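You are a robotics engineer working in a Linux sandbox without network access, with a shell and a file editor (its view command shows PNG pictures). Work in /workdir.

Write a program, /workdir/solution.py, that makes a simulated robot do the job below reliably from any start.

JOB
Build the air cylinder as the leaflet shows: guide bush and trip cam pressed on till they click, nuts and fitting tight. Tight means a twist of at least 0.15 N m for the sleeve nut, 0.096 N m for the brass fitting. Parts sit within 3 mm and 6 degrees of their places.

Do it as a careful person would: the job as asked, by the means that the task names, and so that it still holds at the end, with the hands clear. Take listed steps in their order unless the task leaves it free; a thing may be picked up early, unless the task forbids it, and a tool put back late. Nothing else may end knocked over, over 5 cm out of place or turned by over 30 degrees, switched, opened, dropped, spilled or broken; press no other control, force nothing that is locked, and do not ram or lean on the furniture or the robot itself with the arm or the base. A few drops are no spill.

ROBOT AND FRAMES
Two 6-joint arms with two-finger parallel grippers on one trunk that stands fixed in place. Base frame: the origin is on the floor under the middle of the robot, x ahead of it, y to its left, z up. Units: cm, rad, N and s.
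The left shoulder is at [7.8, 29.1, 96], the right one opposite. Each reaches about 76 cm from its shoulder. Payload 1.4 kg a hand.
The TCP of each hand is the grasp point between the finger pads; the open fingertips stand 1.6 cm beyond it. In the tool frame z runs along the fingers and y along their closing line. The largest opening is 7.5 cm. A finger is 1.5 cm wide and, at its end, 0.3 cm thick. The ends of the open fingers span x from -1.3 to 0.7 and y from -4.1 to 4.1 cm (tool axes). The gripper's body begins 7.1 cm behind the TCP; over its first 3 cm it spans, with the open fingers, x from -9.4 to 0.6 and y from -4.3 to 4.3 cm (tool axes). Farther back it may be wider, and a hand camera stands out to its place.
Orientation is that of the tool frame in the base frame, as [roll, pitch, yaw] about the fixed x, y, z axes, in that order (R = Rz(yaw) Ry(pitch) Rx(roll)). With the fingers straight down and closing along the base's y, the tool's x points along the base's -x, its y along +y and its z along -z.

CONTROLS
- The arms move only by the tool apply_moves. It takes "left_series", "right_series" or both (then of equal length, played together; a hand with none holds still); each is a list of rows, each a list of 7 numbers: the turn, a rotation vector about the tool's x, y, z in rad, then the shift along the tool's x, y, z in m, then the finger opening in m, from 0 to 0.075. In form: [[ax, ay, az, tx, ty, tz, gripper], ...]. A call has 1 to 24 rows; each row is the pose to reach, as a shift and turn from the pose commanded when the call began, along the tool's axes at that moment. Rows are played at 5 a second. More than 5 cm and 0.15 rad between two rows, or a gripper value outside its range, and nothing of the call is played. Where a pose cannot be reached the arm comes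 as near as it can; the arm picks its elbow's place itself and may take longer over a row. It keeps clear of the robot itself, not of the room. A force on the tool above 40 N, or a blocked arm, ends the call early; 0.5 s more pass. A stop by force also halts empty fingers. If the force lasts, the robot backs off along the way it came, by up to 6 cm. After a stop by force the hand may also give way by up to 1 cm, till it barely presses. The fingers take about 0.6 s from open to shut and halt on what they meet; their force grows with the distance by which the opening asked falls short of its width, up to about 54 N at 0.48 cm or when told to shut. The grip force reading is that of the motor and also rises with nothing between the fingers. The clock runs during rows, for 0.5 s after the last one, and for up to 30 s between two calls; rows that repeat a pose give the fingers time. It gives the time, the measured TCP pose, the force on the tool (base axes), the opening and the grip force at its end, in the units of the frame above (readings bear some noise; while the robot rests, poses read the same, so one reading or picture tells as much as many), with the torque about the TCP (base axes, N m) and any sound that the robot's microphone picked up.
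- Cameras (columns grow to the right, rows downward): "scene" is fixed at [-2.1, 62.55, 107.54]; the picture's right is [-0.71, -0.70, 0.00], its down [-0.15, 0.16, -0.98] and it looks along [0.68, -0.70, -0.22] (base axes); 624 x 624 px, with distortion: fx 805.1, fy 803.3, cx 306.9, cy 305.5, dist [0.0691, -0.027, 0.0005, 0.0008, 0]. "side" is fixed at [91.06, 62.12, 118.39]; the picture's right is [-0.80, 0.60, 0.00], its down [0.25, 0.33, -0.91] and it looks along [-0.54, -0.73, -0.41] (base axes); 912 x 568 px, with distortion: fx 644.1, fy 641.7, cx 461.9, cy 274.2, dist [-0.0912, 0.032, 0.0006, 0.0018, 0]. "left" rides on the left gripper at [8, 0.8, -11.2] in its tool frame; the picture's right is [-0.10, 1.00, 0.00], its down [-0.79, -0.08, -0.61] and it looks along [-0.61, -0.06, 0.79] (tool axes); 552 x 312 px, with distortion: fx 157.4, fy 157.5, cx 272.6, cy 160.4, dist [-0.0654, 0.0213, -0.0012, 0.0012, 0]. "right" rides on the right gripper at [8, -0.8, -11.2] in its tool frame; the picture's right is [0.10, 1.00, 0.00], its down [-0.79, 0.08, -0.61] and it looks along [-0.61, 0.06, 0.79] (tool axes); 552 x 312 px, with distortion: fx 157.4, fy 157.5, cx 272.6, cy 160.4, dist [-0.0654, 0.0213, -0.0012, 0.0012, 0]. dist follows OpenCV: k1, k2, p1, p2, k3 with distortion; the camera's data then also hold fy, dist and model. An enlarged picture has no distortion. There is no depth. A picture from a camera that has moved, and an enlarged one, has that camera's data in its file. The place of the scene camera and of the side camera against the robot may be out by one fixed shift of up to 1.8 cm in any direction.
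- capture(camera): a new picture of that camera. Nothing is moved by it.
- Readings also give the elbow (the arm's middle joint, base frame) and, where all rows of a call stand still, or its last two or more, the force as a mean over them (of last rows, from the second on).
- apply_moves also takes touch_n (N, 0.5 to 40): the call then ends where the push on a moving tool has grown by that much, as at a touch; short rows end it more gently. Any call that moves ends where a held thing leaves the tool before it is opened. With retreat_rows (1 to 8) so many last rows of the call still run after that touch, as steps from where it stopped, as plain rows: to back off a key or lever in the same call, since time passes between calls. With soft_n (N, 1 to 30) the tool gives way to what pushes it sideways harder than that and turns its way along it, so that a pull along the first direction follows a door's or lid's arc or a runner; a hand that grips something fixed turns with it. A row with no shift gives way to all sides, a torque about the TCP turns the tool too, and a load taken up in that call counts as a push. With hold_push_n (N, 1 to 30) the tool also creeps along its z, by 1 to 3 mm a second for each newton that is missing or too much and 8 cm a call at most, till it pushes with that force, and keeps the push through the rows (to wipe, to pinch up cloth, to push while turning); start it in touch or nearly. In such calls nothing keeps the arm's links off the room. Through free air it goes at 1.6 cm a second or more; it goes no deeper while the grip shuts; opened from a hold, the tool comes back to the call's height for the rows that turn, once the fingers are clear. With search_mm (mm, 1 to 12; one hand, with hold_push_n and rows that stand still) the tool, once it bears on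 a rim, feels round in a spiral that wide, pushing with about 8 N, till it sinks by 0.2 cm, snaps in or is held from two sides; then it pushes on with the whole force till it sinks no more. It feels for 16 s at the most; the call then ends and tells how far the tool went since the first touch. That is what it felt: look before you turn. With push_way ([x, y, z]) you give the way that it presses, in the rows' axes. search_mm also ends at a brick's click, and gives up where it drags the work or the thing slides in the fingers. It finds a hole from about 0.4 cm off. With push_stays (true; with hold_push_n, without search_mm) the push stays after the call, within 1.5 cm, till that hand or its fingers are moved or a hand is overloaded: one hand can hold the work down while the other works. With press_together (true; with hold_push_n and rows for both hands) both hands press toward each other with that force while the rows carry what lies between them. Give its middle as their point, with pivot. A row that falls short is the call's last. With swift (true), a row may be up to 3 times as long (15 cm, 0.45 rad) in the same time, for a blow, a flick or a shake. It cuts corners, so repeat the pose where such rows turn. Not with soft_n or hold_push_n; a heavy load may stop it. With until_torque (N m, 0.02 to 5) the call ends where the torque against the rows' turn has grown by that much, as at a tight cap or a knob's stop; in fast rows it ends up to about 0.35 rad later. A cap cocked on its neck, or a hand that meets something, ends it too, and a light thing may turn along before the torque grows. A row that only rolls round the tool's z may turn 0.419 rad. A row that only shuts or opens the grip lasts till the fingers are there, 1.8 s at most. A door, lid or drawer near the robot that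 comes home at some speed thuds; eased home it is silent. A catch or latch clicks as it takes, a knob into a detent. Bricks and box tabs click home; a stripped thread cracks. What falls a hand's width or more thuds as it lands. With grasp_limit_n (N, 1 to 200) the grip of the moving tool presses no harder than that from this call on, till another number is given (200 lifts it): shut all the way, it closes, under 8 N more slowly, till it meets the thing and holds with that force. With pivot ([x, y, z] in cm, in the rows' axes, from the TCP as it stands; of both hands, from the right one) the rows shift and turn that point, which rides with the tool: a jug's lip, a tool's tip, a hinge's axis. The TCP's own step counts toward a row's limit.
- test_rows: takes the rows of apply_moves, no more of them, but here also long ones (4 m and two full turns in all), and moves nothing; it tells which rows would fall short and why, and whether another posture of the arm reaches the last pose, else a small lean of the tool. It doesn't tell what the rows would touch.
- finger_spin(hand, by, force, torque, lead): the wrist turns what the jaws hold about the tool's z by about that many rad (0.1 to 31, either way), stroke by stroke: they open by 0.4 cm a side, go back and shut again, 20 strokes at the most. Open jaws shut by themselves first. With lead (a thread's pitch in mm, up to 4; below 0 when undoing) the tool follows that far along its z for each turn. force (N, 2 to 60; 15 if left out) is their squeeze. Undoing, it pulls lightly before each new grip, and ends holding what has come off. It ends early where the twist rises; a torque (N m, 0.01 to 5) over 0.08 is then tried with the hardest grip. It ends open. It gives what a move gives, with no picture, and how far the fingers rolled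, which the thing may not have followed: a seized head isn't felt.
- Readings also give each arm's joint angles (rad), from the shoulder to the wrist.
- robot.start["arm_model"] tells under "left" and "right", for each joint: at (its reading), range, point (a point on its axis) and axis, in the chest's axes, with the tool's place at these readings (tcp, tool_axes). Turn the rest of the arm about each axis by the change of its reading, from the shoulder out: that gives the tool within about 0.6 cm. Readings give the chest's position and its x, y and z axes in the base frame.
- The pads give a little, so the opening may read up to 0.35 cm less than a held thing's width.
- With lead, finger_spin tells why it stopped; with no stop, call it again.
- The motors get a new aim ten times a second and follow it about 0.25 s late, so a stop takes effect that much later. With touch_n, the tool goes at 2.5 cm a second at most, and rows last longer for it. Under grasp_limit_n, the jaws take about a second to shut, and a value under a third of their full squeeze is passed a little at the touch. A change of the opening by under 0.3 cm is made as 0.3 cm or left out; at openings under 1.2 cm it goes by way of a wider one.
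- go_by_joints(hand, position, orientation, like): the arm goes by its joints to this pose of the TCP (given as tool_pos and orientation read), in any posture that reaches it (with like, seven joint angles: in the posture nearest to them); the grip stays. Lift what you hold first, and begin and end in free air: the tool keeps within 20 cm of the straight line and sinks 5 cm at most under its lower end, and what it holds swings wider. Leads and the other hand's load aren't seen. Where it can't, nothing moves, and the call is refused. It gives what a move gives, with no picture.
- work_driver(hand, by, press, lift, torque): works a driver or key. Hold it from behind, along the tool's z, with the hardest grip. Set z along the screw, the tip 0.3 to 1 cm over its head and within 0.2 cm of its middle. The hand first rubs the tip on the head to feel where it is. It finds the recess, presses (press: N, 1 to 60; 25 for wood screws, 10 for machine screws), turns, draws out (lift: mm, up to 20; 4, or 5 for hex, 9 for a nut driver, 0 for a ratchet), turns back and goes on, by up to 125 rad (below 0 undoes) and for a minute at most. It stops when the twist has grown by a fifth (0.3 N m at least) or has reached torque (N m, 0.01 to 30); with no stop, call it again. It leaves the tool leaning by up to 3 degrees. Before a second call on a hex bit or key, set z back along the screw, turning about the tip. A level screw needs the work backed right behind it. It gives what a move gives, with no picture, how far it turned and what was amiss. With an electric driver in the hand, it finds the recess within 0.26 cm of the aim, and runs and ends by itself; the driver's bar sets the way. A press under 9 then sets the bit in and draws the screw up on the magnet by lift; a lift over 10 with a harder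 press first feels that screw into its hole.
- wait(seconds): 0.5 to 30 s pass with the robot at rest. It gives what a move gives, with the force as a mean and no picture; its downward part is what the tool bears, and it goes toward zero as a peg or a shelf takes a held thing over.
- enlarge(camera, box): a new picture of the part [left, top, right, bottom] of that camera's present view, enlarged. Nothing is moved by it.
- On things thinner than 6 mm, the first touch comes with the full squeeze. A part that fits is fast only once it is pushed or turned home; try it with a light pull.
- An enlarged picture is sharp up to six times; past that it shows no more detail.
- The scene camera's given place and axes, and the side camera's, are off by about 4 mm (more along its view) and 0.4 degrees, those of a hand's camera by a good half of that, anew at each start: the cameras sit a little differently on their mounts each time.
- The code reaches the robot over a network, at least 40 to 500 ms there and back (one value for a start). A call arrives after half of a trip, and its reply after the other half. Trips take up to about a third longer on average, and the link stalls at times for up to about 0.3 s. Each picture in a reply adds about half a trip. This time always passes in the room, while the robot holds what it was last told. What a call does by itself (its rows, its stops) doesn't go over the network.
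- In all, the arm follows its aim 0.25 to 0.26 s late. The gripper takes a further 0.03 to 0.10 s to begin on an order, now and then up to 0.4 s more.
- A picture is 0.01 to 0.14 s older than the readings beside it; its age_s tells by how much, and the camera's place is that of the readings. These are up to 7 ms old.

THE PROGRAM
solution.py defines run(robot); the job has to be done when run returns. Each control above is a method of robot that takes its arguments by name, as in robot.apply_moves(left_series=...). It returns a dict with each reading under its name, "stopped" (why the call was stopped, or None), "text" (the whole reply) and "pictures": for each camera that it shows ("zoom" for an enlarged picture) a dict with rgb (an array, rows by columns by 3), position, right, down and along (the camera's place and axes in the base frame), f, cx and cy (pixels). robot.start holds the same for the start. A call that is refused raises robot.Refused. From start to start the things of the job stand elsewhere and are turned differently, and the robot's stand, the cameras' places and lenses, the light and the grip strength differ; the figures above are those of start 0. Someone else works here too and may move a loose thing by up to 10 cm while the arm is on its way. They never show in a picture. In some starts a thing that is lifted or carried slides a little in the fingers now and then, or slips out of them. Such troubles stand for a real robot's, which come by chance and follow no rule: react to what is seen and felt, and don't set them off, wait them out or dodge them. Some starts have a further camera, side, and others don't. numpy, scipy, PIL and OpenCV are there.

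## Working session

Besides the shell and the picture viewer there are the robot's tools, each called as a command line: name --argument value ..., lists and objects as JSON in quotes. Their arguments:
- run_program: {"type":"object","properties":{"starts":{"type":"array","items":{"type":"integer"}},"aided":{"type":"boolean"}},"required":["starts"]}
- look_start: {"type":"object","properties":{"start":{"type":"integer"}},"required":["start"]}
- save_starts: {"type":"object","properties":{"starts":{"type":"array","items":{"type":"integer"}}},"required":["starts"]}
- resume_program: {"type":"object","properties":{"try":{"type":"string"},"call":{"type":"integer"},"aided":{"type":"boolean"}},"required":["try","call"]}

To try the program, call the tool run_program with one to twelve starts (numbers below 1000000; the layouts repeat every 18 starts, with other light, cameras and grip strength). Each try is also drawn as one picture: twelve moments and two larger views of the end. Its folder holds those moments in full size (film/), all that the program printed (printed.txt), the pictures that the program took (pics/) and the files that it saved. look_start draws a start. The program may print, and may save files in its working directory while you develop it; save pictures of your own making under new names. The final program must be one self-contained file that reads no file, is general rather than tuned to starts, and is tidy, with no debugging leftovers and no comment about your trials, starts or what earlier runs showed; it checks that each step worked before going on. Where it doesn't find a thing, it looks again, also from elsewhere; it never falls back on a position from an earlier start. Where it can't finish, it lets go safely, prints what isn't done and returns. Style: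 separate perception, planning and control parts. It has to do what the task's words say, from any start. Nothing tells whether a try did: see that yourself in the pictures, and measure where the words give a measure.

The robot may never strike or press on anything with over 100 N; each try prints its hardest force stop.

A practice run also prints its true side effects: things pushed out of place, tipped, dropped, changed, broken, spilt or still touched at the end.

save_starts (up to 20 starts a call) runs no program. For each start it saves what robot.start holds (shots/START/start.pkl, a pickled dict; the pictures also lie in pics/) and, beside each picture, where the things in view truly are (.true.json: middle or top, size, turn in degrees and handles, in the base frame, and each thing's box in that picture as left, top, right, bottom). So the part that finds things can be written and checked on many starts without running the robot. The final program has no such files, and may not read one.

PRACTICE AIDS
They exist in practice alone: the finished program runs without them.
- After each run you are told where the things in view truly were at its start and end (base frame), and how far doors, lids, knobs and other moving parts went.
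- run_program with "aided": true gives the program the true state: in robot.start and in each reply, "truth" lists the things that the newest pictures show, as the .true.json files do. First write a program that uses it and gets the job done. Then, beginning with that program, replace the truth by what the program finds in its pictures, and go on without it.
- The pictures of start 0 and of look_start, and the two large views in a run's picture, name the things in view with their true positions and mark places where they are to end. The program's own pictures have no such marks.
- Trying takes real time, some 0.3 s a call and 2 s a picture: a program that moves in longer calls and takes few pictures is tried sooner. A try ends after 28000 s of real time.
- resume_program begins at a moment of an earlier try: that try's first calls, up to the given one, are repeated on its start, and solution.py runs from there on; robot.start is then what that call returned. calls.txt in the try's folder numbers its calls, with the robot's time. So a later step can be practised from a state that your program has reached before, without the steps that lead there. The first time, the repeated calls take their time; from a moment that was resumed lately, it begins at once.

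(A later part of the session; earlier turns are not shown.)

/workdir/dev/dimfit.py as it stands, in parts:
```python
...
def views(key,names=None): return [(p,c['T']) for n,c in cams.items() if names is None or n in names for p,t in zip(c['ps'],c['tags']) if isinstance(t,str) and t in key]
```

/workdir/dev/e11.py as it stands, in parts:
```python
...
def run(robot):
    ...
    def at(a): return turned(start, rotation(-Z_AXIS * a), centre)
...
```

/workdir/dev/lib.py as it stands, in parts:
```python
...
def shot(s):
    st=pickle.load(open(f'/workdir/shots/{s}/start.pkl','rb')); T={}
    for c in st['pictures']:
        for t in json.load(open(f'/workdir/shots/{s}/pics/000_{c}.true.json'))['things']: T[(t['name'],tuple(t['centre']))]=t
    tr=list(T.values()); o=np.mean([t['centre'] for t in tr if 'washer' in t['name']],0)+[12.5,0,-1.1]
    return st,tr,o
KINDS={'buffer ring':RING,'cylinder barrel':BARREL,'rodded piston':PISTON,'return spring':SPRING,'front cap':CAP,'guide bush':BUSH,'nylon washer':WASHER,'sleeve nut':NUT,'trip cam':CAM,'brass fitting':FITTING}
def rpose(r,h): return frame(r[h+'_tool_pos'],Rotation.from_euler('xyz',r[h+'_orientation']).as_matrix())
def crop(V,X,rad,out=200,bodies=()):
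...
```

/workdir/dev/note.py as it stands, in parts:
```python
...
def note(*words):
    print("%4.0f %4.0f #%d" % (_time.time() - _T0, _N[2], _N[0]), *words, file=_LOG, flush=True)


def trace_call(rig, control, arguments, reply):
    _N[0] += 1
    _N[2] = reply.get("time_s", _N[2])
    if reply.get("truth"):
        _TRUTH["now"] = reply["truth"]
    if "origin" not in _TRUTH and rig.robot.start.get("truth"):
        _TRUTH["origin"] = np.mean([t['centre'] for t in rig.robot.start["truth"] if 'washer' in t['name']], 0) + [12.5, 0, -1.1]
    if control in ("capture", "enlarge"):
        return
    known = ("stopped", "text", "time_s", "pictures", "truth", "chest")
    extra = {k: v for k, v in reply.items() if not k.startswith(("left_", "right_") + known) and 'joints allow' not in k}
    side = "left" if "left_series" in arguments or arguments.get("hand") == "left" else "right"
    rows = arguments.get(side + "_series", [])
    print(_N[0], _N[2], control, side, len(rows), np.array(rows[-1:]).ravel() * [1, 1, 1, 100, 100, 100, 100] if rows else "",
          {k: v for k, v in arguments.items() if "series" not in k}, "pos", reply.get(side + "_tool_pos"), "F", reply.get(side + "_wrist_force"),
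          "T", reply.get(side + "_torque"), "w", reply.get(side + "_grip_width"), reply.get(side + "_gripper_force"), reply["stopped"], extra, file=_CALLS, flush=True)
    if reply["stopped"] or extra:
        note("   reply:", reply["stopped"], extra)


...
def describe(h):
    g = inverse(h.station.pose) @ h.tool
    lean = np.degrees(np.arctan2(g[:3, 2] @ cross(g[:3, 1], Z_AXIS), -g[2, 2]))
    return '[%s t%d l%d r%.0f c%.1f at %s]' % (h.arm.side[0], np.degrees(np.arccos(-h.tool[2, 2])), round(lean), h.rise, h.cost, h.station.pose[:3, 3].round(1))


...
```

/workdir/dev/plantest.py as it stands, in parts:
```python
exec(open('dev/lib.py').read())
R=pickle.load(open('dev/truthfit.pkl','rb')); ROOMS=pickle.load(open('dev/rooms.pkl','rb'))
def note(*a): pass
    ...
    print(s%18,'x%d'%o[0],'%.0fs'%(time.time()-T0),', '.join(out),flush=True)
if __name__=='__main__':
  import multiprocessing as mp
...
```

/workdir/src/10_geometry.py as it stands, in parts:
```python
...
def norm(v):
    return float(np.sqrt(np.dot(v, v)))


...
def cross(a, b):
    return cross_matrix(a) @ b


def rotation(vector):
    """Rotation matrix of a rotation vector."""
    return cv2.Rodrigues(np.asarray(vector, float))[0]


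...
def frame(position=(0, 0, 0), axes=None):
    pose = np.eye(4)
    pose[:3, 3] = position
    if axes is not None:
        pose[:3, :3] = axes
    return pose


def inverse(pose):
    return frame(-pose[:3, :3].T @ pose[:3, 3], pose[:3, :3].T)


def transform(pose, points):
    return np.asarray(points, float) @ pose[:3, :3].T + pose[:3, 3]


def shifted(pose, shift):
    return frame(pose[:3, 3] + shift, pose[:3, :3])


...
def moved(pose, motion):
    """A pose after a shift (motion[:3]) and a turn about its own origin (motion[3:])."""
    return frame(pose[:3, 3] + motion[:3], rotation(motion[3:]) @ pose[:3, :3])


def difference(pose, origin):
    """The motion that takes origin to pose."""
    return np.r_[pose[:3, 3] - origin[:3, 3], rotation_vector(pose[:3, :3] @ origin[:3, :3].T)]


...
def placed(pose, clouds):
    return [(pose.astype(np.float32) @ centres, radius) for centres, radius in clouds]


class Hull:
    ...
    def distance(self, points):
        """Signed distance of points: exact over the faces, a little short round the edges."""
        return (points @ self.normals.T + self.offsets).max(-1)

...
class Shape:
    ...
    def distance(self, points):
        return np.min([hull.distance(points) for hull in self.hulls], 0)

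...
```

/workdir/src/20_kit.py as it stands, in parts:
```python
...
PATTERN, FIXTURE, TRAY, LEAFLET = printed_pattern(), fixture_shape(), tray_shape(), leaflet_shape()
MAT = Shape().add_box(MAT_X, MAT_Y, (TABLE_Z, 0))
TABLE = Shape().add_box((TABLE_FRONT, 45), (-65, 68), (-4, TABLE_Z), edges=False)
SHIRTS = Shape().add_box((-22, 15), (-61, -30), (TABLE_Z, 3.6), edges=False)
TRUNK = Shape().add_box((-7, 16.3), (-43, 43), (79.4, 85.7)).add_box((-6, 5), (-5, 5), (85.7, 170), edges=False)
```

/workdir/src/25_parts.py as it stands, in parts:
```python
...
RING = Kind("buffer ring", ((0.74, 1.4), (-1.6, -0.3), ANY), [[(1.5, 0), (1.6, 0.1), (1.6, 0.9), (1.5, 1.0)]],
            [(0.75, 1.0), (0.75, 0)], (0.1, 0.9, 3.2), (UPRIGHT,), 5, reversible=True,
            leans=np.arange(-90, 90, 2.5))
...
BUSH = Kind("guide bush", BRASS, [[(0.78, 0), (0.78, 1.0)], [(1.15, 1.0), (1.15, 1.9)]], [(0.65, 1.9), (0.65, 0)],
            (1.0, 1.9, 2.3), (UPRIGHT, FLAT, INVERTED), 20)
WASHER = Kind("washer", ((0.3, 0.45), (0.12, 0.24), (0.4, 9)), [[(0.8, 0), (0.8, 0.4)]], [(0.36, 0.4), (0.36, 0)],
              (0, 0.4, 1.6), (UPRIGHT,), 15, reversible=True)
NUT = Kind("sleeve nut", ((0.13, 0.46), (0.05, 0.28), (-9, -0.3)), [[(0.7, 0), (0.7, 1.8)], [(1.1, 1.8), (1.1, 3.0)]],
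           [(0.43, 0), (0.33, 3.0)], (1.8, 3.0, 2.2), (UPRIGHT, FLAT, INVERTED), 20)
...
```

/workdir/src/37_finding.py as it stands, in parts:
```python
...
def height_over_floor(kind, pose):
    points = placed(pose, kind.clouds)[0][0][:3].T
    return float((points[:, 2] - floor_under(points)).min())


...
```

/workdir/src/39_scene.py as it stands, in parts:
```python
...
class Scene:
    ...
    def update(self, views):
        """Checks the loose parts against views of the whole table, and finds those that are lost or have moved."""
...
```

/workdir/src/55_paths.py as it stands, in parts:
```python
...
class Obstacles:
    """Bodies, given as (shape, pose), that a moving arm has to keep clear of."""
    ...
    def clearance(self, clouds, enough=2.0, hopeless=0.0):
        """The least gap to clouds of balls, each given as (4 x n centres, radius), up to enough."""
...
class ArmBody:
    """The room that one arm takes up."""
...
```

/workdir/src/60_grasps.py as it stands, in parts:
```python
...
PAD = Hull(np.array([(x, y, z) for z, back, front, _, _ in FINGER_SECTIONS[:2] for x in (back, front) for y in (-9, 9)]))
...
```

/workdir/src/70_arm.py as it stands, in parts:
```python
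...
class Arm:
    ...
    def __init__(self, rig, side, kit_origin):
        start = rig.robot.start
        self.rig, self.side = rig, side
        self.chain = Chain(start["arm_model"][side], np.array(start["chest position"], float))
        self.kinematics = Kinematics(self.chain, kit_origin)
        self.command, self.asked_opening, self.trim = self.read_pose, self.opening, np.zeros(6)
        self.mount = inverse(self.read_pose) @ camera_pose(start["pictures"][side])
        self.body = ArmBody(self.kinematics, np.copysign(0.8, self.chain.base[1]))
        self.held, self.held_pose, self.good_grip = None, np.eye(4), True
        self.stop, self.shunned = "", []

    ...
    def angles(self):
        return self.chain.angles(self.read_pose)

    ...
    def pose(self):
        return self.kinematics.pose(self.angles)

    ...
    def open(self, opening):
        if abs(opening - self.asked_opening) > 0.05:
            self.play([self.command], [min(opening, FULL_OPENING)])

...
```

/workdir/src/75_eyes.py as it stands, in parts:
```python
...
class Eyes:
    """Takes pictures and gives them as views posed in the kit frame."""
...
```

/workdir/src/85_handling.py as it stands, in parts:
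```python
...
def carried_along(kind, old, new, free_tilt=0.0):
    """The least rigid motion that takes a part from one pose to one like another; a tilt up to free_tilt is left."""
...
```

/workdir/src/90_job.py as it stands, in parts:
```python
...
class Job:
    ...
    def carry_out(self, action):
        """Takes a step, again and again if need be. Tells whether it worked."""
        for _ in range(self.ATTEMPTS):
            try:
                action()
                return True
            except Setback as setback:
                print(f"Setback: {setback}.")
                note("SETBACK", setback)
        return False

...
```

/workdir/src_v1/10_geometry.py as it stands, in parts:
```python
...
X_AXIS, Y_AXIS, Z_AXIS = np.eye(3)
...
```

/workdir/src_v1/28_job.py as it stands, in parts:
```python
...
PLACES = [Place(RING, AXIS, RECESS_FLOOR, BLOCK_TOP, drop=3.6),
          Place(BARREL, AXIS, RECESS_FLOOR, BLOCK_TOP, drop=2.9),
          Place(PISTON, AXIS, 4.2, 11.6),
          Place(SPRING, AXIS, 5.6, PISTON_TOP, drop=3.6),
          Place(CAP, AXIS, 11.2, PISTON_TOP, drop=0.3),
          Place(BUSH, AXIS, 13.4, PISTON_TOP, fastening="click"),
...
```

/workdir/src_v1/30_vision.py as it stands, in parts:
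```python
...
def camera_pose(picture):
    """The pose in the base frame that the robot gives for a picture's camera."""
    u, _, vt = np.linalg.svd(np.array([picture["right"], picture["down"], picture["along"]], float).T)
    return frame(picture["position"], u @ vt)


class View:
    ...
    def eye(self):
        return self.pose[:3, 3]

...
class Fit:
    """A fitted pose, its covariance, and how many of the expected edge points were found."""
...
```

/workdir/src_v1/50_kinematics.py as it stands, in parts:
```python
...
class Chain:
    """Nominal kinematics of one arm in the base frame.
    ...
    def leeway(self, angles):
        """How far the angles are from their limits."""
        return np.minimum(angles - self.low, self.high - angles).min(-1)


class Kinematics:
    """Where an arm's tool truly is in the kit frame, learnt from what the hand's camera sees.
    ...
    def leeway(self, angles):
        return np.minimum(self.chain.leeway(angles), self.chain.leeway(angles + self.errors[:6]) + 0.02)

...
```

```bash
cd /workdir; cat > dev/mock.py <<'EOF'
"""Kinematic mock robot with truth-patched perception: python3 dev/mock.py FAULTS layout..."""
exec(open('dev/lib.py').read())
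import traceback, io
R=pickle.load(open('dev/truthfit.pkl','rb')); ROOMS=pickle.load(open('dev/rooms.pkl','rb'))
LOG=[None]; W=[None]
def note(*a): print('%4.0f #%d'%(W[0].t,W[0].calls),*a,file=LOG[0],flush=True)
def trace_call(*a): pass
def trace_truth(*a): return ''
def trace_survey(*a): W[0].surveys+=1
def trace_step(j,i): W[0].job=j
def describe(h):
    g=inverse(h.station.pose)@h.tool; lean=np.degrees(np.arctan2(g[:3,2]@cross(g[:3,1],Z_AXIS),-g[2,2]))
    return '[%s t%d l%d r%.0f c%.1f at %s]'%(h.arm.side[0],np.degrees(np.arccos(-h.tool[2,2])),round(lean),h.rise,h.cost,h.station.pose[:3,3].round(1))
class Thing:
    def __init__(s,kind,pose): s.kind,s.pose,s.place,s.height,s.clicked,s.tight=kind,pose,None,0,False,0
class Mock:
    class Refused(Exception): pass
    def __init__(s,layout,faults,seed):
        s.start,tr,s.o=shot(layout); s.faults=faults; s.rng=np.random.default_rng(seed); s.t=0; s.calls=0; s.surveys=0; s.hits={}; s.events=[]
        s.things=[Thing(KINDS[r[0]],r[1].copy()) for r in R[18+layout]]
        s.room=[(FIXTURE,np.eye(4)),(SHIRTS,np.eye(4)),*zip((TRUNK,TRAY,LEAFLET),ROOMS[18+layout])]
        s.cmd={h:rpose(s.start,h) for h in('left','right')}; s.at=dict(s.cmd); s.w={h:7.5 for h in s.cmd}; s.held={h:None for h in s.cmd}
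        s.chain={h:Chain(s.start['arm_model'][h],np.array(s.start['chest position'],float)) for h in s.cmd}
        s.body={h:ArmBody(Kinematics(s.chain[h],s.o),np.copysign(.8,s.chain[h].base[1])) for h in s.cmd}
        s.mount={h:inverse(s.cmd[h])@camera_pose(s.start['pictures'][h]) for h in s.cmd}
    def tool(s,h): return shifted(s.at[h],-s.o)
    def reply(s,stopped=None,**k):
        s.calls+=1; s.t+=0.2
        r=dict(stopped=stopped,text='',time_s=s.t,**k)
        for h in s.cmd:
            r.update({h+'_tool_pos':s.at[h][:3,3].tolist(),h+'_orientation':Rotation.from_matrix(s.at[h][:3,:3]).as_euler('xyz').tolist(),h+'_grip_width':s.w[h],h+'_gripper_force':0,h+'_wrist_force':[0,0,0],h+'_torque':[0,0,0]})
        return r
    def capture(s,camera): s.camera=camera; return s.reply(pictures={camera:s.start['pictures'][camera]})
    def enlarge(s,camera,box):
        p=s.start['pictures'][camera]; assert 0<=box[0]<box[2]<=p['rgb'].shape[1] and 0<=box[1]<box[3]<=p['rgb'].shape[0],box
        k=p['rgb'].shape[1]/(box[2]-box[0]); return s.reply(pictures={'zoom':dict(rgb=p['rgb'],f=p['f']*k,cx=(p['cx']-box[0])*k,cy=(p['cy']-box[1])*k)})
    def wait(s,seconds): s.t+=seconds; return s.reply()
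    def scatter(s,t,near,r):
        others=Obstacles(s.room+[(q.kind.shape,q.pose) for q in s.things if q is not t])
        for i in range(999):
            xy=np.clip(near[:2]+s.rng.uniform(-1,1,2)*r*(1+i/100),(-18,-26),(9,26))
            p=frame((*xy,0),rotation(Z_AXIS*s.rng.uniform(0,7))@rotation(Y_AXIS*s.rng.choice(t.kind.rests)))
            p=shifted(p,-Z_AXIS*height_over_floor(t.kind,p))
            if others.clearance(placed(p,t.kind.clouds))>0.6: t.pose=p; return
    def release(s,h,lost=False):
        t,rel=s.held[h]; s.held[h]=None
        if t.place: return
        for pl in PLACES:
            foot=transform(t.pose,-Z_AXIS*np.sign(t.pose[2,2])*t.kind.height/2)
            if pl.kind is t.kind and norm((foot-pl.rest[:3,3])[:2])<0.3 and abs(t.pose[2,2])>.98 and not any(q.place is pl for q in s.things) and (not lost or foot[2]<pl.mouth):
                if s.rng.random()<s.faults and t.kind in(WASHER,NUT,BUSH): t.pose=shifted(pl.rest,Z_AXIS*pl.depth+[0.2,0,0]); s.events.append('perch '+t.kind.name); note('EVENT',s.events[-1]); return
                t.place,t.height,t.pose=pl,pl.travel,pl.rest; return
        if lost or height_over_floor(t.kind,t.pose)>1.2 and t.kind is not RING: s.scatter(t,t.pose[:3,3],6)
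        elif t.kind is not RING or t.pose[2,3]<3: t.pose=shifted(t.pose,-Z_AXIS*height_over_floor(t.kind,t.pose))
    def close(s,h):
        T=s.tool(h); s.w[h]=0
        for t in s.things:
            P=transform(inverse(T)@t.pose,t.kind.clouds[0][0][:3].T); P=P[(PAD.distance(P)<0)&(np.abs(P[:,1])<s.open/2+.05)]
            if len(P)>1 and np.ptp(P[:,1])>0.3:
                s.w[h]=np.ptp(P[:,1])-0.05; mid=(P[:,1].max()+P[:,1].min())/2
                if t.place and not t.place.travel: t.place=None
                if not t.place: t.pose=shifted(t.pose,-T[:3,1]*mid)
                s.held[h]=t,inverse(T)@t.pose; return
    def apply_moves(s,left_series=None,right_series=None,touch_n=None,swift=False,until_torque=None,grasp_limit_n=None):
        h='left' if left_series else 'right'; rows=np.array(left_series or right_series); assert 1<=len(rows)<=24 and np.isfinite(rows).all()
        poses=[s.cmd[h]@frame(r[3:6]*100,rotation(r[:3])) for r in rows]
        for a,b,r in zip([s.cmd[h]]+poses,poses,rows):
            d=difference(b,a); k=3 if swift else 1
            if norm(d[:3])>5*k or norm(d[3:])>.15*k or not 0<=r[6]<=.075: s.events.append('REFUSED %s %s'%(d,r[6])); raise s.Refused('row too long')
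        extra={}; s.t+=0.5
        if len(rows)>8 and not s.held[h] and s.rng.random()<s.faults/3 and s.surveys:
            t=min((t for t in s.things if not t.place),key=lambda t:norm(t.pose[:3,3]+s.o-poses[-1][:3,3]),default=None)
            if t and norm(t.pose[:3,3]-s.tool(h)[:3,3])>15 and norm(t.pose[:3,3]+s.o-poses[-1][:3,3])<12 and t.pose[2,3]<5: s.scatter(t,t.pose[:3,3],s.rng.choice([1,7])); s.events.append('moved '+t.kind.name); note('EVENT',s.events[-1])
        for i,(p,r) in enumerate(zip(poses,rows)):
            s.t+=0.2; before=s.at[h]; s.cmd[h]=p; q=s.chain[h].angles(p)
            if s.chain[h].leeway(q)<0: extra[h+' hand out of reach']=''; s.events.append('REACH %s'%q.round(2)); s.cmd[h]=before; continue
            s.at[h]=p
            if r[6]*100>s.w[h]+.01:
                if s.held[h]: s.release(h)
                s.w[h]=r[6]*100
            elif not s.held[h] and r[6]*100<s.w[h]:
                if r[6]==0: s.open=s.w[h]; s.close(h); s.t+=.6
                else: s.w[h]=r[6]*100
            if s.held[h]:
                t,rel=s.held[h]; new=s.tool(h)@rel
                if t.place and t.place.twist:
                    turn=-difference(p,before)[5]; t.height-=turn*PITCH/2/np.pi
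                    if norm((new-t.place.pose)[:2,3])>.45: s.events.append('SIDE %.2f'%norm((new-t.place.pose)[:2,3]))
                    stop=t.height<0; t.height=max(t.height,0); t.pose=shifted(t.place.pose,Z_AXIS*t.height)
                    if until_torque and turn>0.01 and (stop or s.rng.random()<s.faults/10):
                        t.tight=max(t.tight,until_torque*stop); s.cmd[h]=p; return s.reply('stopped: the torque grew by the amount asked; the commanded pose is now the measured one')
                elif t.place:
                    sink=t.pose[2,3]-new[2,3]; s.at[h]=shifted(p,Z_AXIS*sink)
                    if sink>1.2 and not t.clicked: t.clicked=True; t.pose=t.place.pose; extra['heard']='snap'
                    if touch_n and sink*15>touch_n: s.cmd[h]=s.at[h]; return s.reply("stopped: the commanded pose now lies on the row's line",**extra)
                else:
                    for pl in PLACES:
                        foot,old=(transform(x,-Z_AXIS*t.kind.height/2) for x in(new,t.pose)); off=norm((foot-pl.rest[:3,3])[:2])
                        floor=pl.mouth if off>.17 and old[2]>pl.mouth-.01 else pl.rest[2,3]-t.kind.height/2
                        if pl.kind is t.kind and off<.8 and foot[2]<floor:
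                            s.at[h]=shifted(p,Z_AXIS*(floor-foot[2])); new=s.tool(h)@rel
                            if touch_n and (floor-foot[2])*15>touch_n: t.pose=new; s.cmd[h]=s.at[h]; return s.reply("stopped: the commanded pose now lies on the row's line")
                    t.pose=new; moving=norm(difference(p,before))>.05
                    if moving and s.rng.random()<s.faults/60:
                        s.release(h,True); s.w[h]=0; s.cmd[h]=p; s.events.append('drop '+t.kind.name); note('EVENT',s.events[-1]); return s.reply('stopped: the held thing left the tool; the commanded pose is now the measured one')
                    if moving and s.rng.random()<s.faults/40:
                        s.held[h]=t,moved(rel,s.rng.normal(size=6)*[.2,0,.2,0,.12,0]); s.events.append('slide '+t.kind.name); note('EVENT',s.events[-1])
            if i%2==0 or i==len(rows)-1:
                mine=s.held[h] and s.held[h][0]; q=s.chain[h].angles(s.at[h])
                load=placed(s.held[h][1],mine.kind.clouds) if mine and not mine.place and norm(mine.pose[:2,3])>9 else []
                clouds=s.body[h].clouds(q,s.w[h]+.1,load)
                gap=Obstacles(s.room+[(MAT,np.eye(4)),(TABLE,np.eye(4))]+[(t.kind.shape,t.pose) for t in s.things if t is not mine]).clearance(clouds,0.1,-9)
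                if gap<-.15: s.hits[s.calls+1]=min(s.hits.get(s.calls+1,0),round(gap,2))
        return s.reply(**extra)
def find_kit(views): return W[0].o
def find_room(views,o): return W[0].room[2:]
def fit_mount(p,o,mount): return Fit(mount,None,1,1)
def find_pose(self,views,information,doubt,**b):
    w=W[0]; c=views[0].camera
    return Fit(w.tool(c)@w.mount[c] if c in w.mount else views[0].pose,np.diag([.03]*3+[.001]*3)**2,500,400)
Eyes.find_pose=find_pose
def nearest_pose(kind,t,pose):
    true=t.pose@FLIP if kind.reversible and t.pose[:3,2]@pose[:3,2]<0 else t.pose
    return carried_along(kind,pose,true)@pose
def refit(kind,pose,views,occluders,shift,turn,axes=None):
    w=W[0]; t=min((t for t in w.things if t.kind is kind),key=lambda t:norm(t.pose[:3,3]-pose[:3,3])); true=nearest_pose(kind,t,pose); d=difference(true,pose)
    if norm(d[:3])<3*np.max(shift)+.1 and norm(d[3:])<3*np.max(turn)+.05 and w.rng.random()>w.faults/4:
        k=4 if w.rng.random()<w.faults else 1
        return Fit(moved(true,w.rng.normal(size=6)*([.03*k]*3+[.005]*3)),np.eye(6)*1e-4,300,200),0.85
    return Fit(pose,np.eye(6),300,50),0.3
class PartFinder:
    def __init__(s,views,bodies,perched=False): s.bodies,s.perched=list(bodies),perched
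    def find(s,kind,count):
        P=[t.pose for t in W[0].things if t.kind is kind and (t.pose[2,3]>5 or t.place is not None)==s.perched and not any(b is kind.shape and norm(p[:3,3]-t.pose[:3,3])<1 for b,p in s.bodies) and W[0].rng.random()>W[0].faults/3][:count]
        s.bodies+=[(kind.shape,p) for p in P]; return P
def job(a):
    layout,faults=a; seed=int(os.environ.get('SEED',0))*100+layout
    os.makedirs('/tmp/mock',exist_ok=True); LOG[0]=open(f'/tmp/mock/{layout}.txt','w'); w=W[0]=Mock(layout,faults,seed); T0=time.time(); out=io.StringIO()
    try:
        with contextlib.redirect_stdout(out): run(w)
    except Exception: out.write(traceback.format_exc())
    bad=[t.kind.name for t in w.things if not t.place or (t.place.twist and t.tight<t.place.twist) or (t.place.travel and not t.place.twist and not t.clicked)]
    print(layout,'%.0fs sim %.0fs calls %d surveys %d'%(time.time()-T0,w.t,w.calls,w.surveys),'BAD' if bad else 'ok',bad,'hits',w.hits,w.events,'\n   ',out.getvalue().replace('Setback: ','').replace('\n',' ' if 'Traceback' not in out.getvalue() else '\n'),flush=True)
if __name__=='__main__':
    import multiprocessing as mp
    with mp.Pool(2) as p: p.map(job,[(int(a),float(sys.argv[1])) for a in sys.argv[2:]],1)
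EOF
export OMP_NUM_THREADS=1 OPENBLAS_NUM_THREADS=1; time python3 dev/mock.py 0 10 0 2>&1 | cut -c1-1500
```

```text
0 40s sim 594s calls 710 surveys 12 BAD ['piston', 'spring', 'front cap', 'washer', 'washer', 'washer', 'washer', 'guide bush', 'sleeve nut', 'sleeve nut', 'sleeve nut', 'sleeve nut', 'trip cam', 'brass fitting'] hits {} [] 
    no piston is to be seen. no piston is to be seen. no piston is to be seen. no piston is to be seen. no piston is to be seen. no piston is to be seen. no piston is to be seen. no piston is to be seen. no piston is to be seen. no piston is to be seen. Not done: put in a piston; put in a spring; put in a front cap; press on the guide bush; put in a washer; put in a washer; put in a washer; put in a washer; screw on a sleeve nut; screw on a sleeve nut; screw on a sleeve nut; screw on a sleeve nut; tighten a sleeve nut; tighten a sleeve nut; tighten a sleeve nut; tighten a sleeve nut; tighten a sleeve nut; tighten a sleeve nut; tighten a sleeve nut; tighten a sleeve nut; press on the trip cam; screw on a brass fitting; take the hands clear. 
10 101s sim 650s calls 738 surveys 12 BAD ['piston', 'spring', 'front cap', 'washer', 'washer', 'washer', 'washer', 'guide bush', 'sleeve nut', 'sleeve nut', 'sleeve nut', 'sleeve nut', 'trip cam', 'brass fitting'] hits {} [] 
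    no piston is to be seen. no piston is to be seen. no piston is to be seen. no piston is to be seen. no piston is to be seen. no piston is to be seen. no piston is to be seen. no piston is to be seen. no piston is to be seen. no piston is to be seen. Not done: put in a piston; put in a spring; put in a front cap; press on the guide bush; put in a washer; put in a washer; put in a washer; put in a washer; screw on a sleeve nut; screw on a sleeve nut; screw on a sleeve nut; screw on a sleeve nut; tighten a sleeve nut; tighten a sleeve nut; tighten a sleeve nut; tighten a sleeve nut; tighten a sleeve nut; tighten a sleeve nut; tighten a sleeve nut; tighten a sleeve nut; press on the trip cam; screw on a brass fitting; take the hands clear. 
real	1m42.362s
user	2m16.023s
sys	0m5.704s
```

```bash
cd /workdir && wc -l src/*.py dev/*.py && cat build.sh
```

```text
    18 src/00_head.py
   239 src/10_geometry.py
    65 src/20_kit.py
    77 src/25_parts.py
    40 src/27_hand.py
    39 src/28_job.py
   262 src/30_vision.py
    85 src/35_fitting.py
   203 src/37_finding.py
    23 src/38_room.py
    81 src/39_scene.py
   156 src/50_kinematics.py
   139 src/55_paths.py
    38 src/58_viewpoints.py
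   292 src/60_grasps.py
    64 src/62_turning.py
   175 src/70_arm.py
   131 src/75_eyes.py
   138 src/80_survey.py
   156 src/85_handling.py
   161 src/87_fastening.py
   125 src/90_job.py
    70 dev/calib.py
    31 dev/dimfit.py
    18 dev/e1.py
   113 dev/e10.py
    34 dev/e11.py
    23 dev/e2.py
    26 dev/e3.py
    40 dev/e4.py
    37 dev/e5.py
    25 dev/e6.py
     7 dev/e7.py
    19 dev/e8.py
    58 dev/e9.py
     4 dev/ed.py
    33 dev/explib.py
    15 dev/findtest.py
    50 dev/lib.py
   146 dev/mock.py
   124 dev/note.py
    22 dev/ortho.py
    38 dev/plantest.py
    40 dev/roomfit.py
    19 dev/truthfit.py
    18 dev/why.py
    11 dev/why2.py
  3728 total
#!/bin/bash
cd /workdir && cat src/*.py dev/note.py dev/$1.py > solution.py && python -m pyflakes solution.py 2>/dev/null | head; python -c "import ast;ast.parse(open('/workdir/solution.py').read())"
```

```bash
cd /workdir && cat dev/mock.py
```

```text
"""Kinematic mock robot with truth-patched perception: python3 dev/mock.py FAULTS layout..."""
exec(open('dev/lib.py').read())
import traceback, io
R=pickle.load(open('dev/truthfit.pkl','rb')); ROOMS=pickle.load(open('dev/rooms.pkl','rb'))
LOG=[None]; W=[None]
def note(*a): print('%4.0f #%d'%(W[0].t,W[0].calls),*a,file=LOG[0],flush=True)
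def trace_call(*a): pass
def trace_truth(*a): return ''
def trace_survey(*a): W[0].surveys+=1
def trace_step(j,i): W[0].job=j
def describe(h):
    g=inverse(h.station.pose)@h.tool; lean=np.degrees(np.arctan2(g[:3,2]@cross(g[:3,1],Z_AXIS),-g[2,2]))
    return '[%s t%d l%d r%.0f c%.1f at %s]'%(h.arm.side[0],np.degrees(np.arccos(-h.tool[2,2])),round(lean),h.rise,h.cost,h.station.pose[:3,3].round(1))
class Thing:
    def __init__(s,kind,pose): s.kind,s.pose,s.place,s.height,s.clicked,s.tight=kind,pose,None,0,False,0
class Mock:
    class Refused(Exception): pass
    def __init__(s,layout,faults,seed):
        s.start,tr,s.o=shot(layout); s.faults=faults; s.rng=np.random.default_rng(seed); s.t=0; s.calls=0; s.surveys=0; s.hits={}; s.events=[]
        s.things=[Thing(KINDS[r[0]],r[1].copy()) for r in R[18+layout]]
        s.room=[(FIXTURE,np.eye(4)),(SHIRTS,np.eye(4)),*zip((TRUNK,TRAY,LEAFLET),ROOMS[18+layout])]
        s.cmd={h:rpose(s.start,h) for h in('left','right')}; s.at=dict(s.cmd); s.w={h:7.5 for h in s.cmd}; s.held={h:None for h in s.cmd}
        s.chain={h:Chain(s.start['arm_model'][h],np.array(s.start['chest position'],float)) for h in s.cmd}
        s.body={h:ArmBody(Kinematics(s.chain[h],s.o),np.copysign(.8,s.chain[h].base[1])) for h in s.cmd}
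        s.mount={h:inverse(s.cmd[h])@camera_pose(s.start['pictures'][h]) for h in s.cmd}
    def tool(s,h): return shifted(s.at[h],-s.o)
    def reply(s,stopped=None,**k):
        s.calls+=1; s.t+=0.2
        r=dict(stopped=stopped,text='',time_s=s.t,**k)
        for h in s.cmd:
            r.update({h+'_tool_pos':s.at[h][:3,3].tolist(),h+'_orientation':Rotation.from_matrix(s.at[h][:3,:3]).as_euler('xyz').tolist(),h+'_grip_width':s.w[h],h+'_gripper_force':0,h+'_wrist_force':[0,0,0],h+'_torque':[0,0,0]})
        return r
    def capture(s,camera): s.camera=camera; return s.reply(pictures={camera:s.start['pictures'][camera]})
    def enlarge(s,camera,box):
        p=s.start['pictures'][camera]; assert 0<=box[0]<box[2]<=p['rgb'].shape[1] and 0<=box[1]<box[3]<=p['rgb'].shape[0],box
        k=p['rgb'].shape[1]/(box[2]-box[0]); return s.reply(pictures={'zoom':dict(rgb=p['rgb'],f=p['f']*k,cx=(p['cx']-box[0])*k,cy=(p['cy']-box[1])*k)})
    def wait(s,seconds): s.t+=seconds; return s.reply()
    def scatter(s,t,near,r):
        others=Obstacles(s.room+[(q.kind.shape,q.pose) for q in s.things if q is not t])
        for i in range(999):
            xy=np.clip(near[:2]+s.rng.uniform(-1,1,2)*r*(1+i/100),(-18,-26),(9,26))
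            p=frame((*xy,0),rotation(Z_AXIS*s.rng.uniform(0,7))@rotation(Y_AXIS*s.rng.choice(t.kind.rests)))
            p=shifted(p,-Z_AXIS*height_over_floor(t.kind,p))
            if others.clearance(placed(p,t.kind.clouds))>0.6: t.pose=p; return
    def release(s,h,lost=False):
        t,rel=s.held[h]; s.held[h]=None
        if t.place: return
        for pl in PLACES:
            foot=transform(t.pose,-Z_AXIS*np.sign(t.pose[2,2])*t.kind.height/2)
            if pl.kind is t.kind and norm((foot-pl.rest[:3,3])[:2])<0.3 and abs(t.pose[2,2])>.98 and not any(q.place is pl for q in s.things) and (not lost or foot[2]<pl.mouth):
                if s.rng.random()<s.faults and t.kind in(WASHER,NUT,BUSH): t.pose=shifted(pl.rest,Z_AXIS*pl.depth+[0.2,0,0]); s.events.append('perch '+t.kind.name); note('EVENT',s.events[-1]); return
                t.place,t.height,t.pose=pl,pl.travel,pl.rest; return
        if lost or height_over_floor(t.kind,t.pose)>1.2 and t.kind is not RING: s.scatter(t,t.pose[:3,3],6)
        elif t.kind is not RING or t.pose[2,3]<3: t.pose=shifted(t.pose,-Z_AXIS*height_over_floor(t.kind,t.pose))
    def close(s,h):
        T=s.tool(h); s.w[h]=0
        for t in s.things:
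            P=transform(inverse(T)@t.pose,t.kind.clouds[0][0][:3].T); P=P[(PAD.distance(P)<0)&(np.abs(P[:,1])<s.open/2+.05)]
            if len(P)>1 and np.ptp(P[:,1])>0.3:
                s.w[h]=np.ptp(P[:,1])-0.05; mid=(P[:,1].max()+P[:,1].min())/2
                if t.place and not t.place.travel: t.place=None
                if not t.place: t.pose=shifted(t.pose,-T[:3,1]*mid)
                s.held[h]=t,inverse(T)@t.pose; return
    def apply_moves(s,left_series=None,right_series=None,touch_n=None,swift=False,until_torque=None,grasp_limit_n=None):
        h='left' if left_series else 'right'; rows=np.array(left_series or right_series); assert 1<=len(rows)<=24 and np.isfinite(rows).all()
        poses=[s.cmd[h]@frame(r[3:6]*100,rotation(r[:3])) for r in rows]
        for a,b,r in zip([s.cmd[h]]+poses,poses,rows):
            d=difference(b,a); k=3 if swift else 1
            if norm(d[:3])>5*k or norm(d[3:])>.15*k or not 0<=r[6]<=.075: s.events.append('REFUSED %s %s'%(d,r[6])); raise s.Refused('row too long')
        extra={}; s.t+=0.5
        if len(rows)>8 and not s.held[h] and s.rng.random()<s.faults/3 and s.surveys:
            t=min((t for t in s.things if not t.place),key=lambda t:norm(t.pose[:3,3]+s.o-poses[-1][:3,3]),default=None)
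            if t and norm(t.pose[:3,3]-s.tool(h)[:3,3])>15 and norm(t.pose[:3,3]+s.o-poses[-1][:3,3])<12 and t.pose[2,3]<5: s.scatter(t,t.pose[:3,3],s.rng.choice([1,7])); s.events.append('moved '+t.kind.name); note('EVENT',s.events[-1])
        for i,(p,r) in enumerate(zip(poses,rows)):
            s.t+=0.2; before=s.at[h]; s.cmd[h]=p; q=s.chain[h].angles(p)
            if s.chain[h].leeway(q)<0: extra[h+' hand out of reach']=''; s.events.append('REACH %s'%q.round(2)); s.cmd[h]=before; continue
            s.at[h]=p
            if r[6]*100>s.w[h]+.01:
                if s.held[h]: s.release(h)
                s.w[h]=r[6]*100
            elif not s.held[h] and r[6]*100<s.w[h]:
                if r[6]==0: s.open=s.w[h]; s.close(h); s.t+=.6
                else: s.w[h]=r[6]*100
            if s.held[h]:
                t,rel=s.held[h]; new=s.tool(h)@rel
                if t.place and t.place.twist:
                    turn=-difference(p,before)[5]; t.height-=turn*PITCH/2/np.pi
                    if norm((new-t.place.pose)[:2,3])>.45: s.events.append('SIDE %.2f'%norm((new-t.place.pose)[:2,3]))
                    stop=t.height<0; t.height=max(t.height,0); t.pose=shifted(t.place.pose,Z_AXIS*t.height)
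                    if until_torque and turn>0.01 and (stop or s.rng.random()<s.faults/10):
                        t.tight=max(t.tight,until_torque*stop); s.cmd[h]=p; return s.reply('stopped: the torque grew by the amount asked; the commanded pose is now the measured one')
                elif t.place:
                    sink=t.pose[2,3]-new[2,3]; s.at[h]=shifted(p,Z_AXIS*sink)
                    if sink>1.2 and not t.clicked: t.clicked=True; t.pose=t.place.pose; extra['heard']='snap'
                    if touch_n and sink*15>touch_n: s.cmd[h]=s.at[h]; return s.reply("stopped: the commanded pose now lies on the row's line",**extra)
                else:
                    for pl in PLACES:
                        foot,old=(transform(x,-Z_AXIS*t.kind.height/2) for x in(new,t.pose)); off=norm((foot-pl.rest[:3,3])[:2])
                        floor=pl.mouth if off>.17 and old[2]>pl.mouth-.01 else pl.rest[2,3]-t.kind.height/2
                        if pl.kind is t.kind and off<.8 and foot[2]<floor:
                            s.at[h]=shifted(p,Z_AXIS*(floor-foot[2])); new=s.tool(h)@rel
                            if touch_n and (floor-foot[2])*15>touch_n: t.pose=new; s.cmd[h]=s.at[h]; return s.reply("stopped: the commanded pose now lies on the row's line")
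                    t.pose=new; moving=norm(difference(p,before))>.05
                    if moving and s.rng.random()<s.faults/60:
                        s.release(h,True); s.w[h]=0; s.cmd[h]=p; s.events.append('drop '+t.kind.name); note('EVENT',s.events[-1]); return s.reply('stopped: the held thing left the tool; the commanded pose is now the measured one')
                    if moving and s.rng.random()<s.faults/40:
                        s.held[h]=t,moved(rel,s.rng.normal(size=6)*[.2,0,.2,0,.12,0]); s.events.append('slide '+t.kind.name); note('EVENT',s.events[-1])
            if i%2==0 or i==len(rows)-1:
                mine=s.held[h] and s.held[h][0]; q=s.chain[h].angles(s.at[h])
                load=placed(s.held[h][1],mine.kind.clouds) if mine and not mine.place and norm(mine.pose[:2,3])>9 else []
                clouds=s.body[h].clouds(q,s.w[h]+.1,load)
                gap=Obstacles(s.room+[(MAT,np.eye(4)),(TABLE,np.eye(4))]+[(t.kind.shape,t.pose) for t in s.things if t is not mine]).clearance(clouds,0.1,-9)
                if gap<-.15: s.hits[s.calls+1]=min(s.hits.get(s.calls+1,0),round(gap,2))
        return s.reply(**extra)
def find_kit(views): return W[0].o
def find_room(views,o): return W[0].room[2:]
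def fit_mount(p,o,mount): return Fit(mount,None,1,1)
def find_pose(self,views,information,doubt,**b):
    w=W[0]; c=views[0].camera
    return Fit(w.tool(c)@w.mount[c] if c in w.mount else views[0].pose,np.diag([.03]*3+[.001]*3)**2,500,400)
Eyes.find_pose=find_pose
def nearest_pose(kind,t,pose):
    true=t.pose@FLIP if kind.reversible and t.pose[:3,2]@pose[:3,2]<0 else t.pose
    return carried_along(kind,pose,true)@pose
def refit(kind,pose,views,occluders,shift,turn,axes=None):
    w=W[0]; t=min((t for t in w.things if t.kind is kind),key=lambda t:norm(t.pose[:3,3]-pose[:3,3])); true=nearest_pose(kind,t,pose); d=difference(true,pose)
    if norm(d[:3])<3*np.max(shift)+.1 and norm(d[3:])<3*np.max(turn)+.05 and w.rng.random()>w.faults/4:
        k=4 if w.rng.random()<w.faults else 1
        return Fit(moved(true,w.rng.normal(size=6)*([.03*k]*3+[.005]*3)),np.eye(6)*1e-4,300,200),0.85
    return Fit(pose,np.eye(6),300,50),0.3
class PartFinder:
    def __init__(s,views,bodies,perched=False): s.bodies,s.perched=list(bodies),perched
    def find(s,kind,count):
        P=[t.pose for t in W[0].things if t.kind is kind and (t.pose[2,3]>5 or t.place is not None)==s.perched and not any(b is kind.shape and norm(p[:3,3]-t.pose[:3,3])<1 for b,p in s.bodies) and W[0].rng.random()>W[0].faults/3][:count]
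        s.bodies+=[(kind.shape,p) for p in P]; return P
def job(a):
    layout,faults=a; seed=int(os.environ.get('SEED',0))*100+layout
    os.makedirs('/tmp/mock',exist_ok=True); LOG[0]=open(f'/tmp/mock/{layout}.txt','w'); w=W[0]=Mock(layout,faults,seed); T0=time.time(); out=io.StringIO()
    try:
        with contextlib.redirect_stdout(out): run(w)
    except Exception: out.write(traceback.format_exc())
    bad=[t.kind.name for t in w.things if not t.place or (t.place.twist and t.tight<t.place.twist) or (t.place.travel and not t.place.twist and not t.clicked)]
    print(layout,'%.0fs sim %.0fs calls %d surveys %d'%(time.time()-T0,w.t,w.calls,w.surveys),'BAD' if bad else 'ok',bad,'hits',w.hits,w.events,'\n   ',out.getvalue().replace('Setback: ','').replace('\n',' ' if 'Traceback' not in out.getvalue() else '\n'),flush=True)
if __name__=='__main__':
    import multiprocessing as mp
    with mp.Pool(2) as p: p.map(job,[(int(a),float(sys.argv[1])) for a in sys.argv[2:]],1)
```

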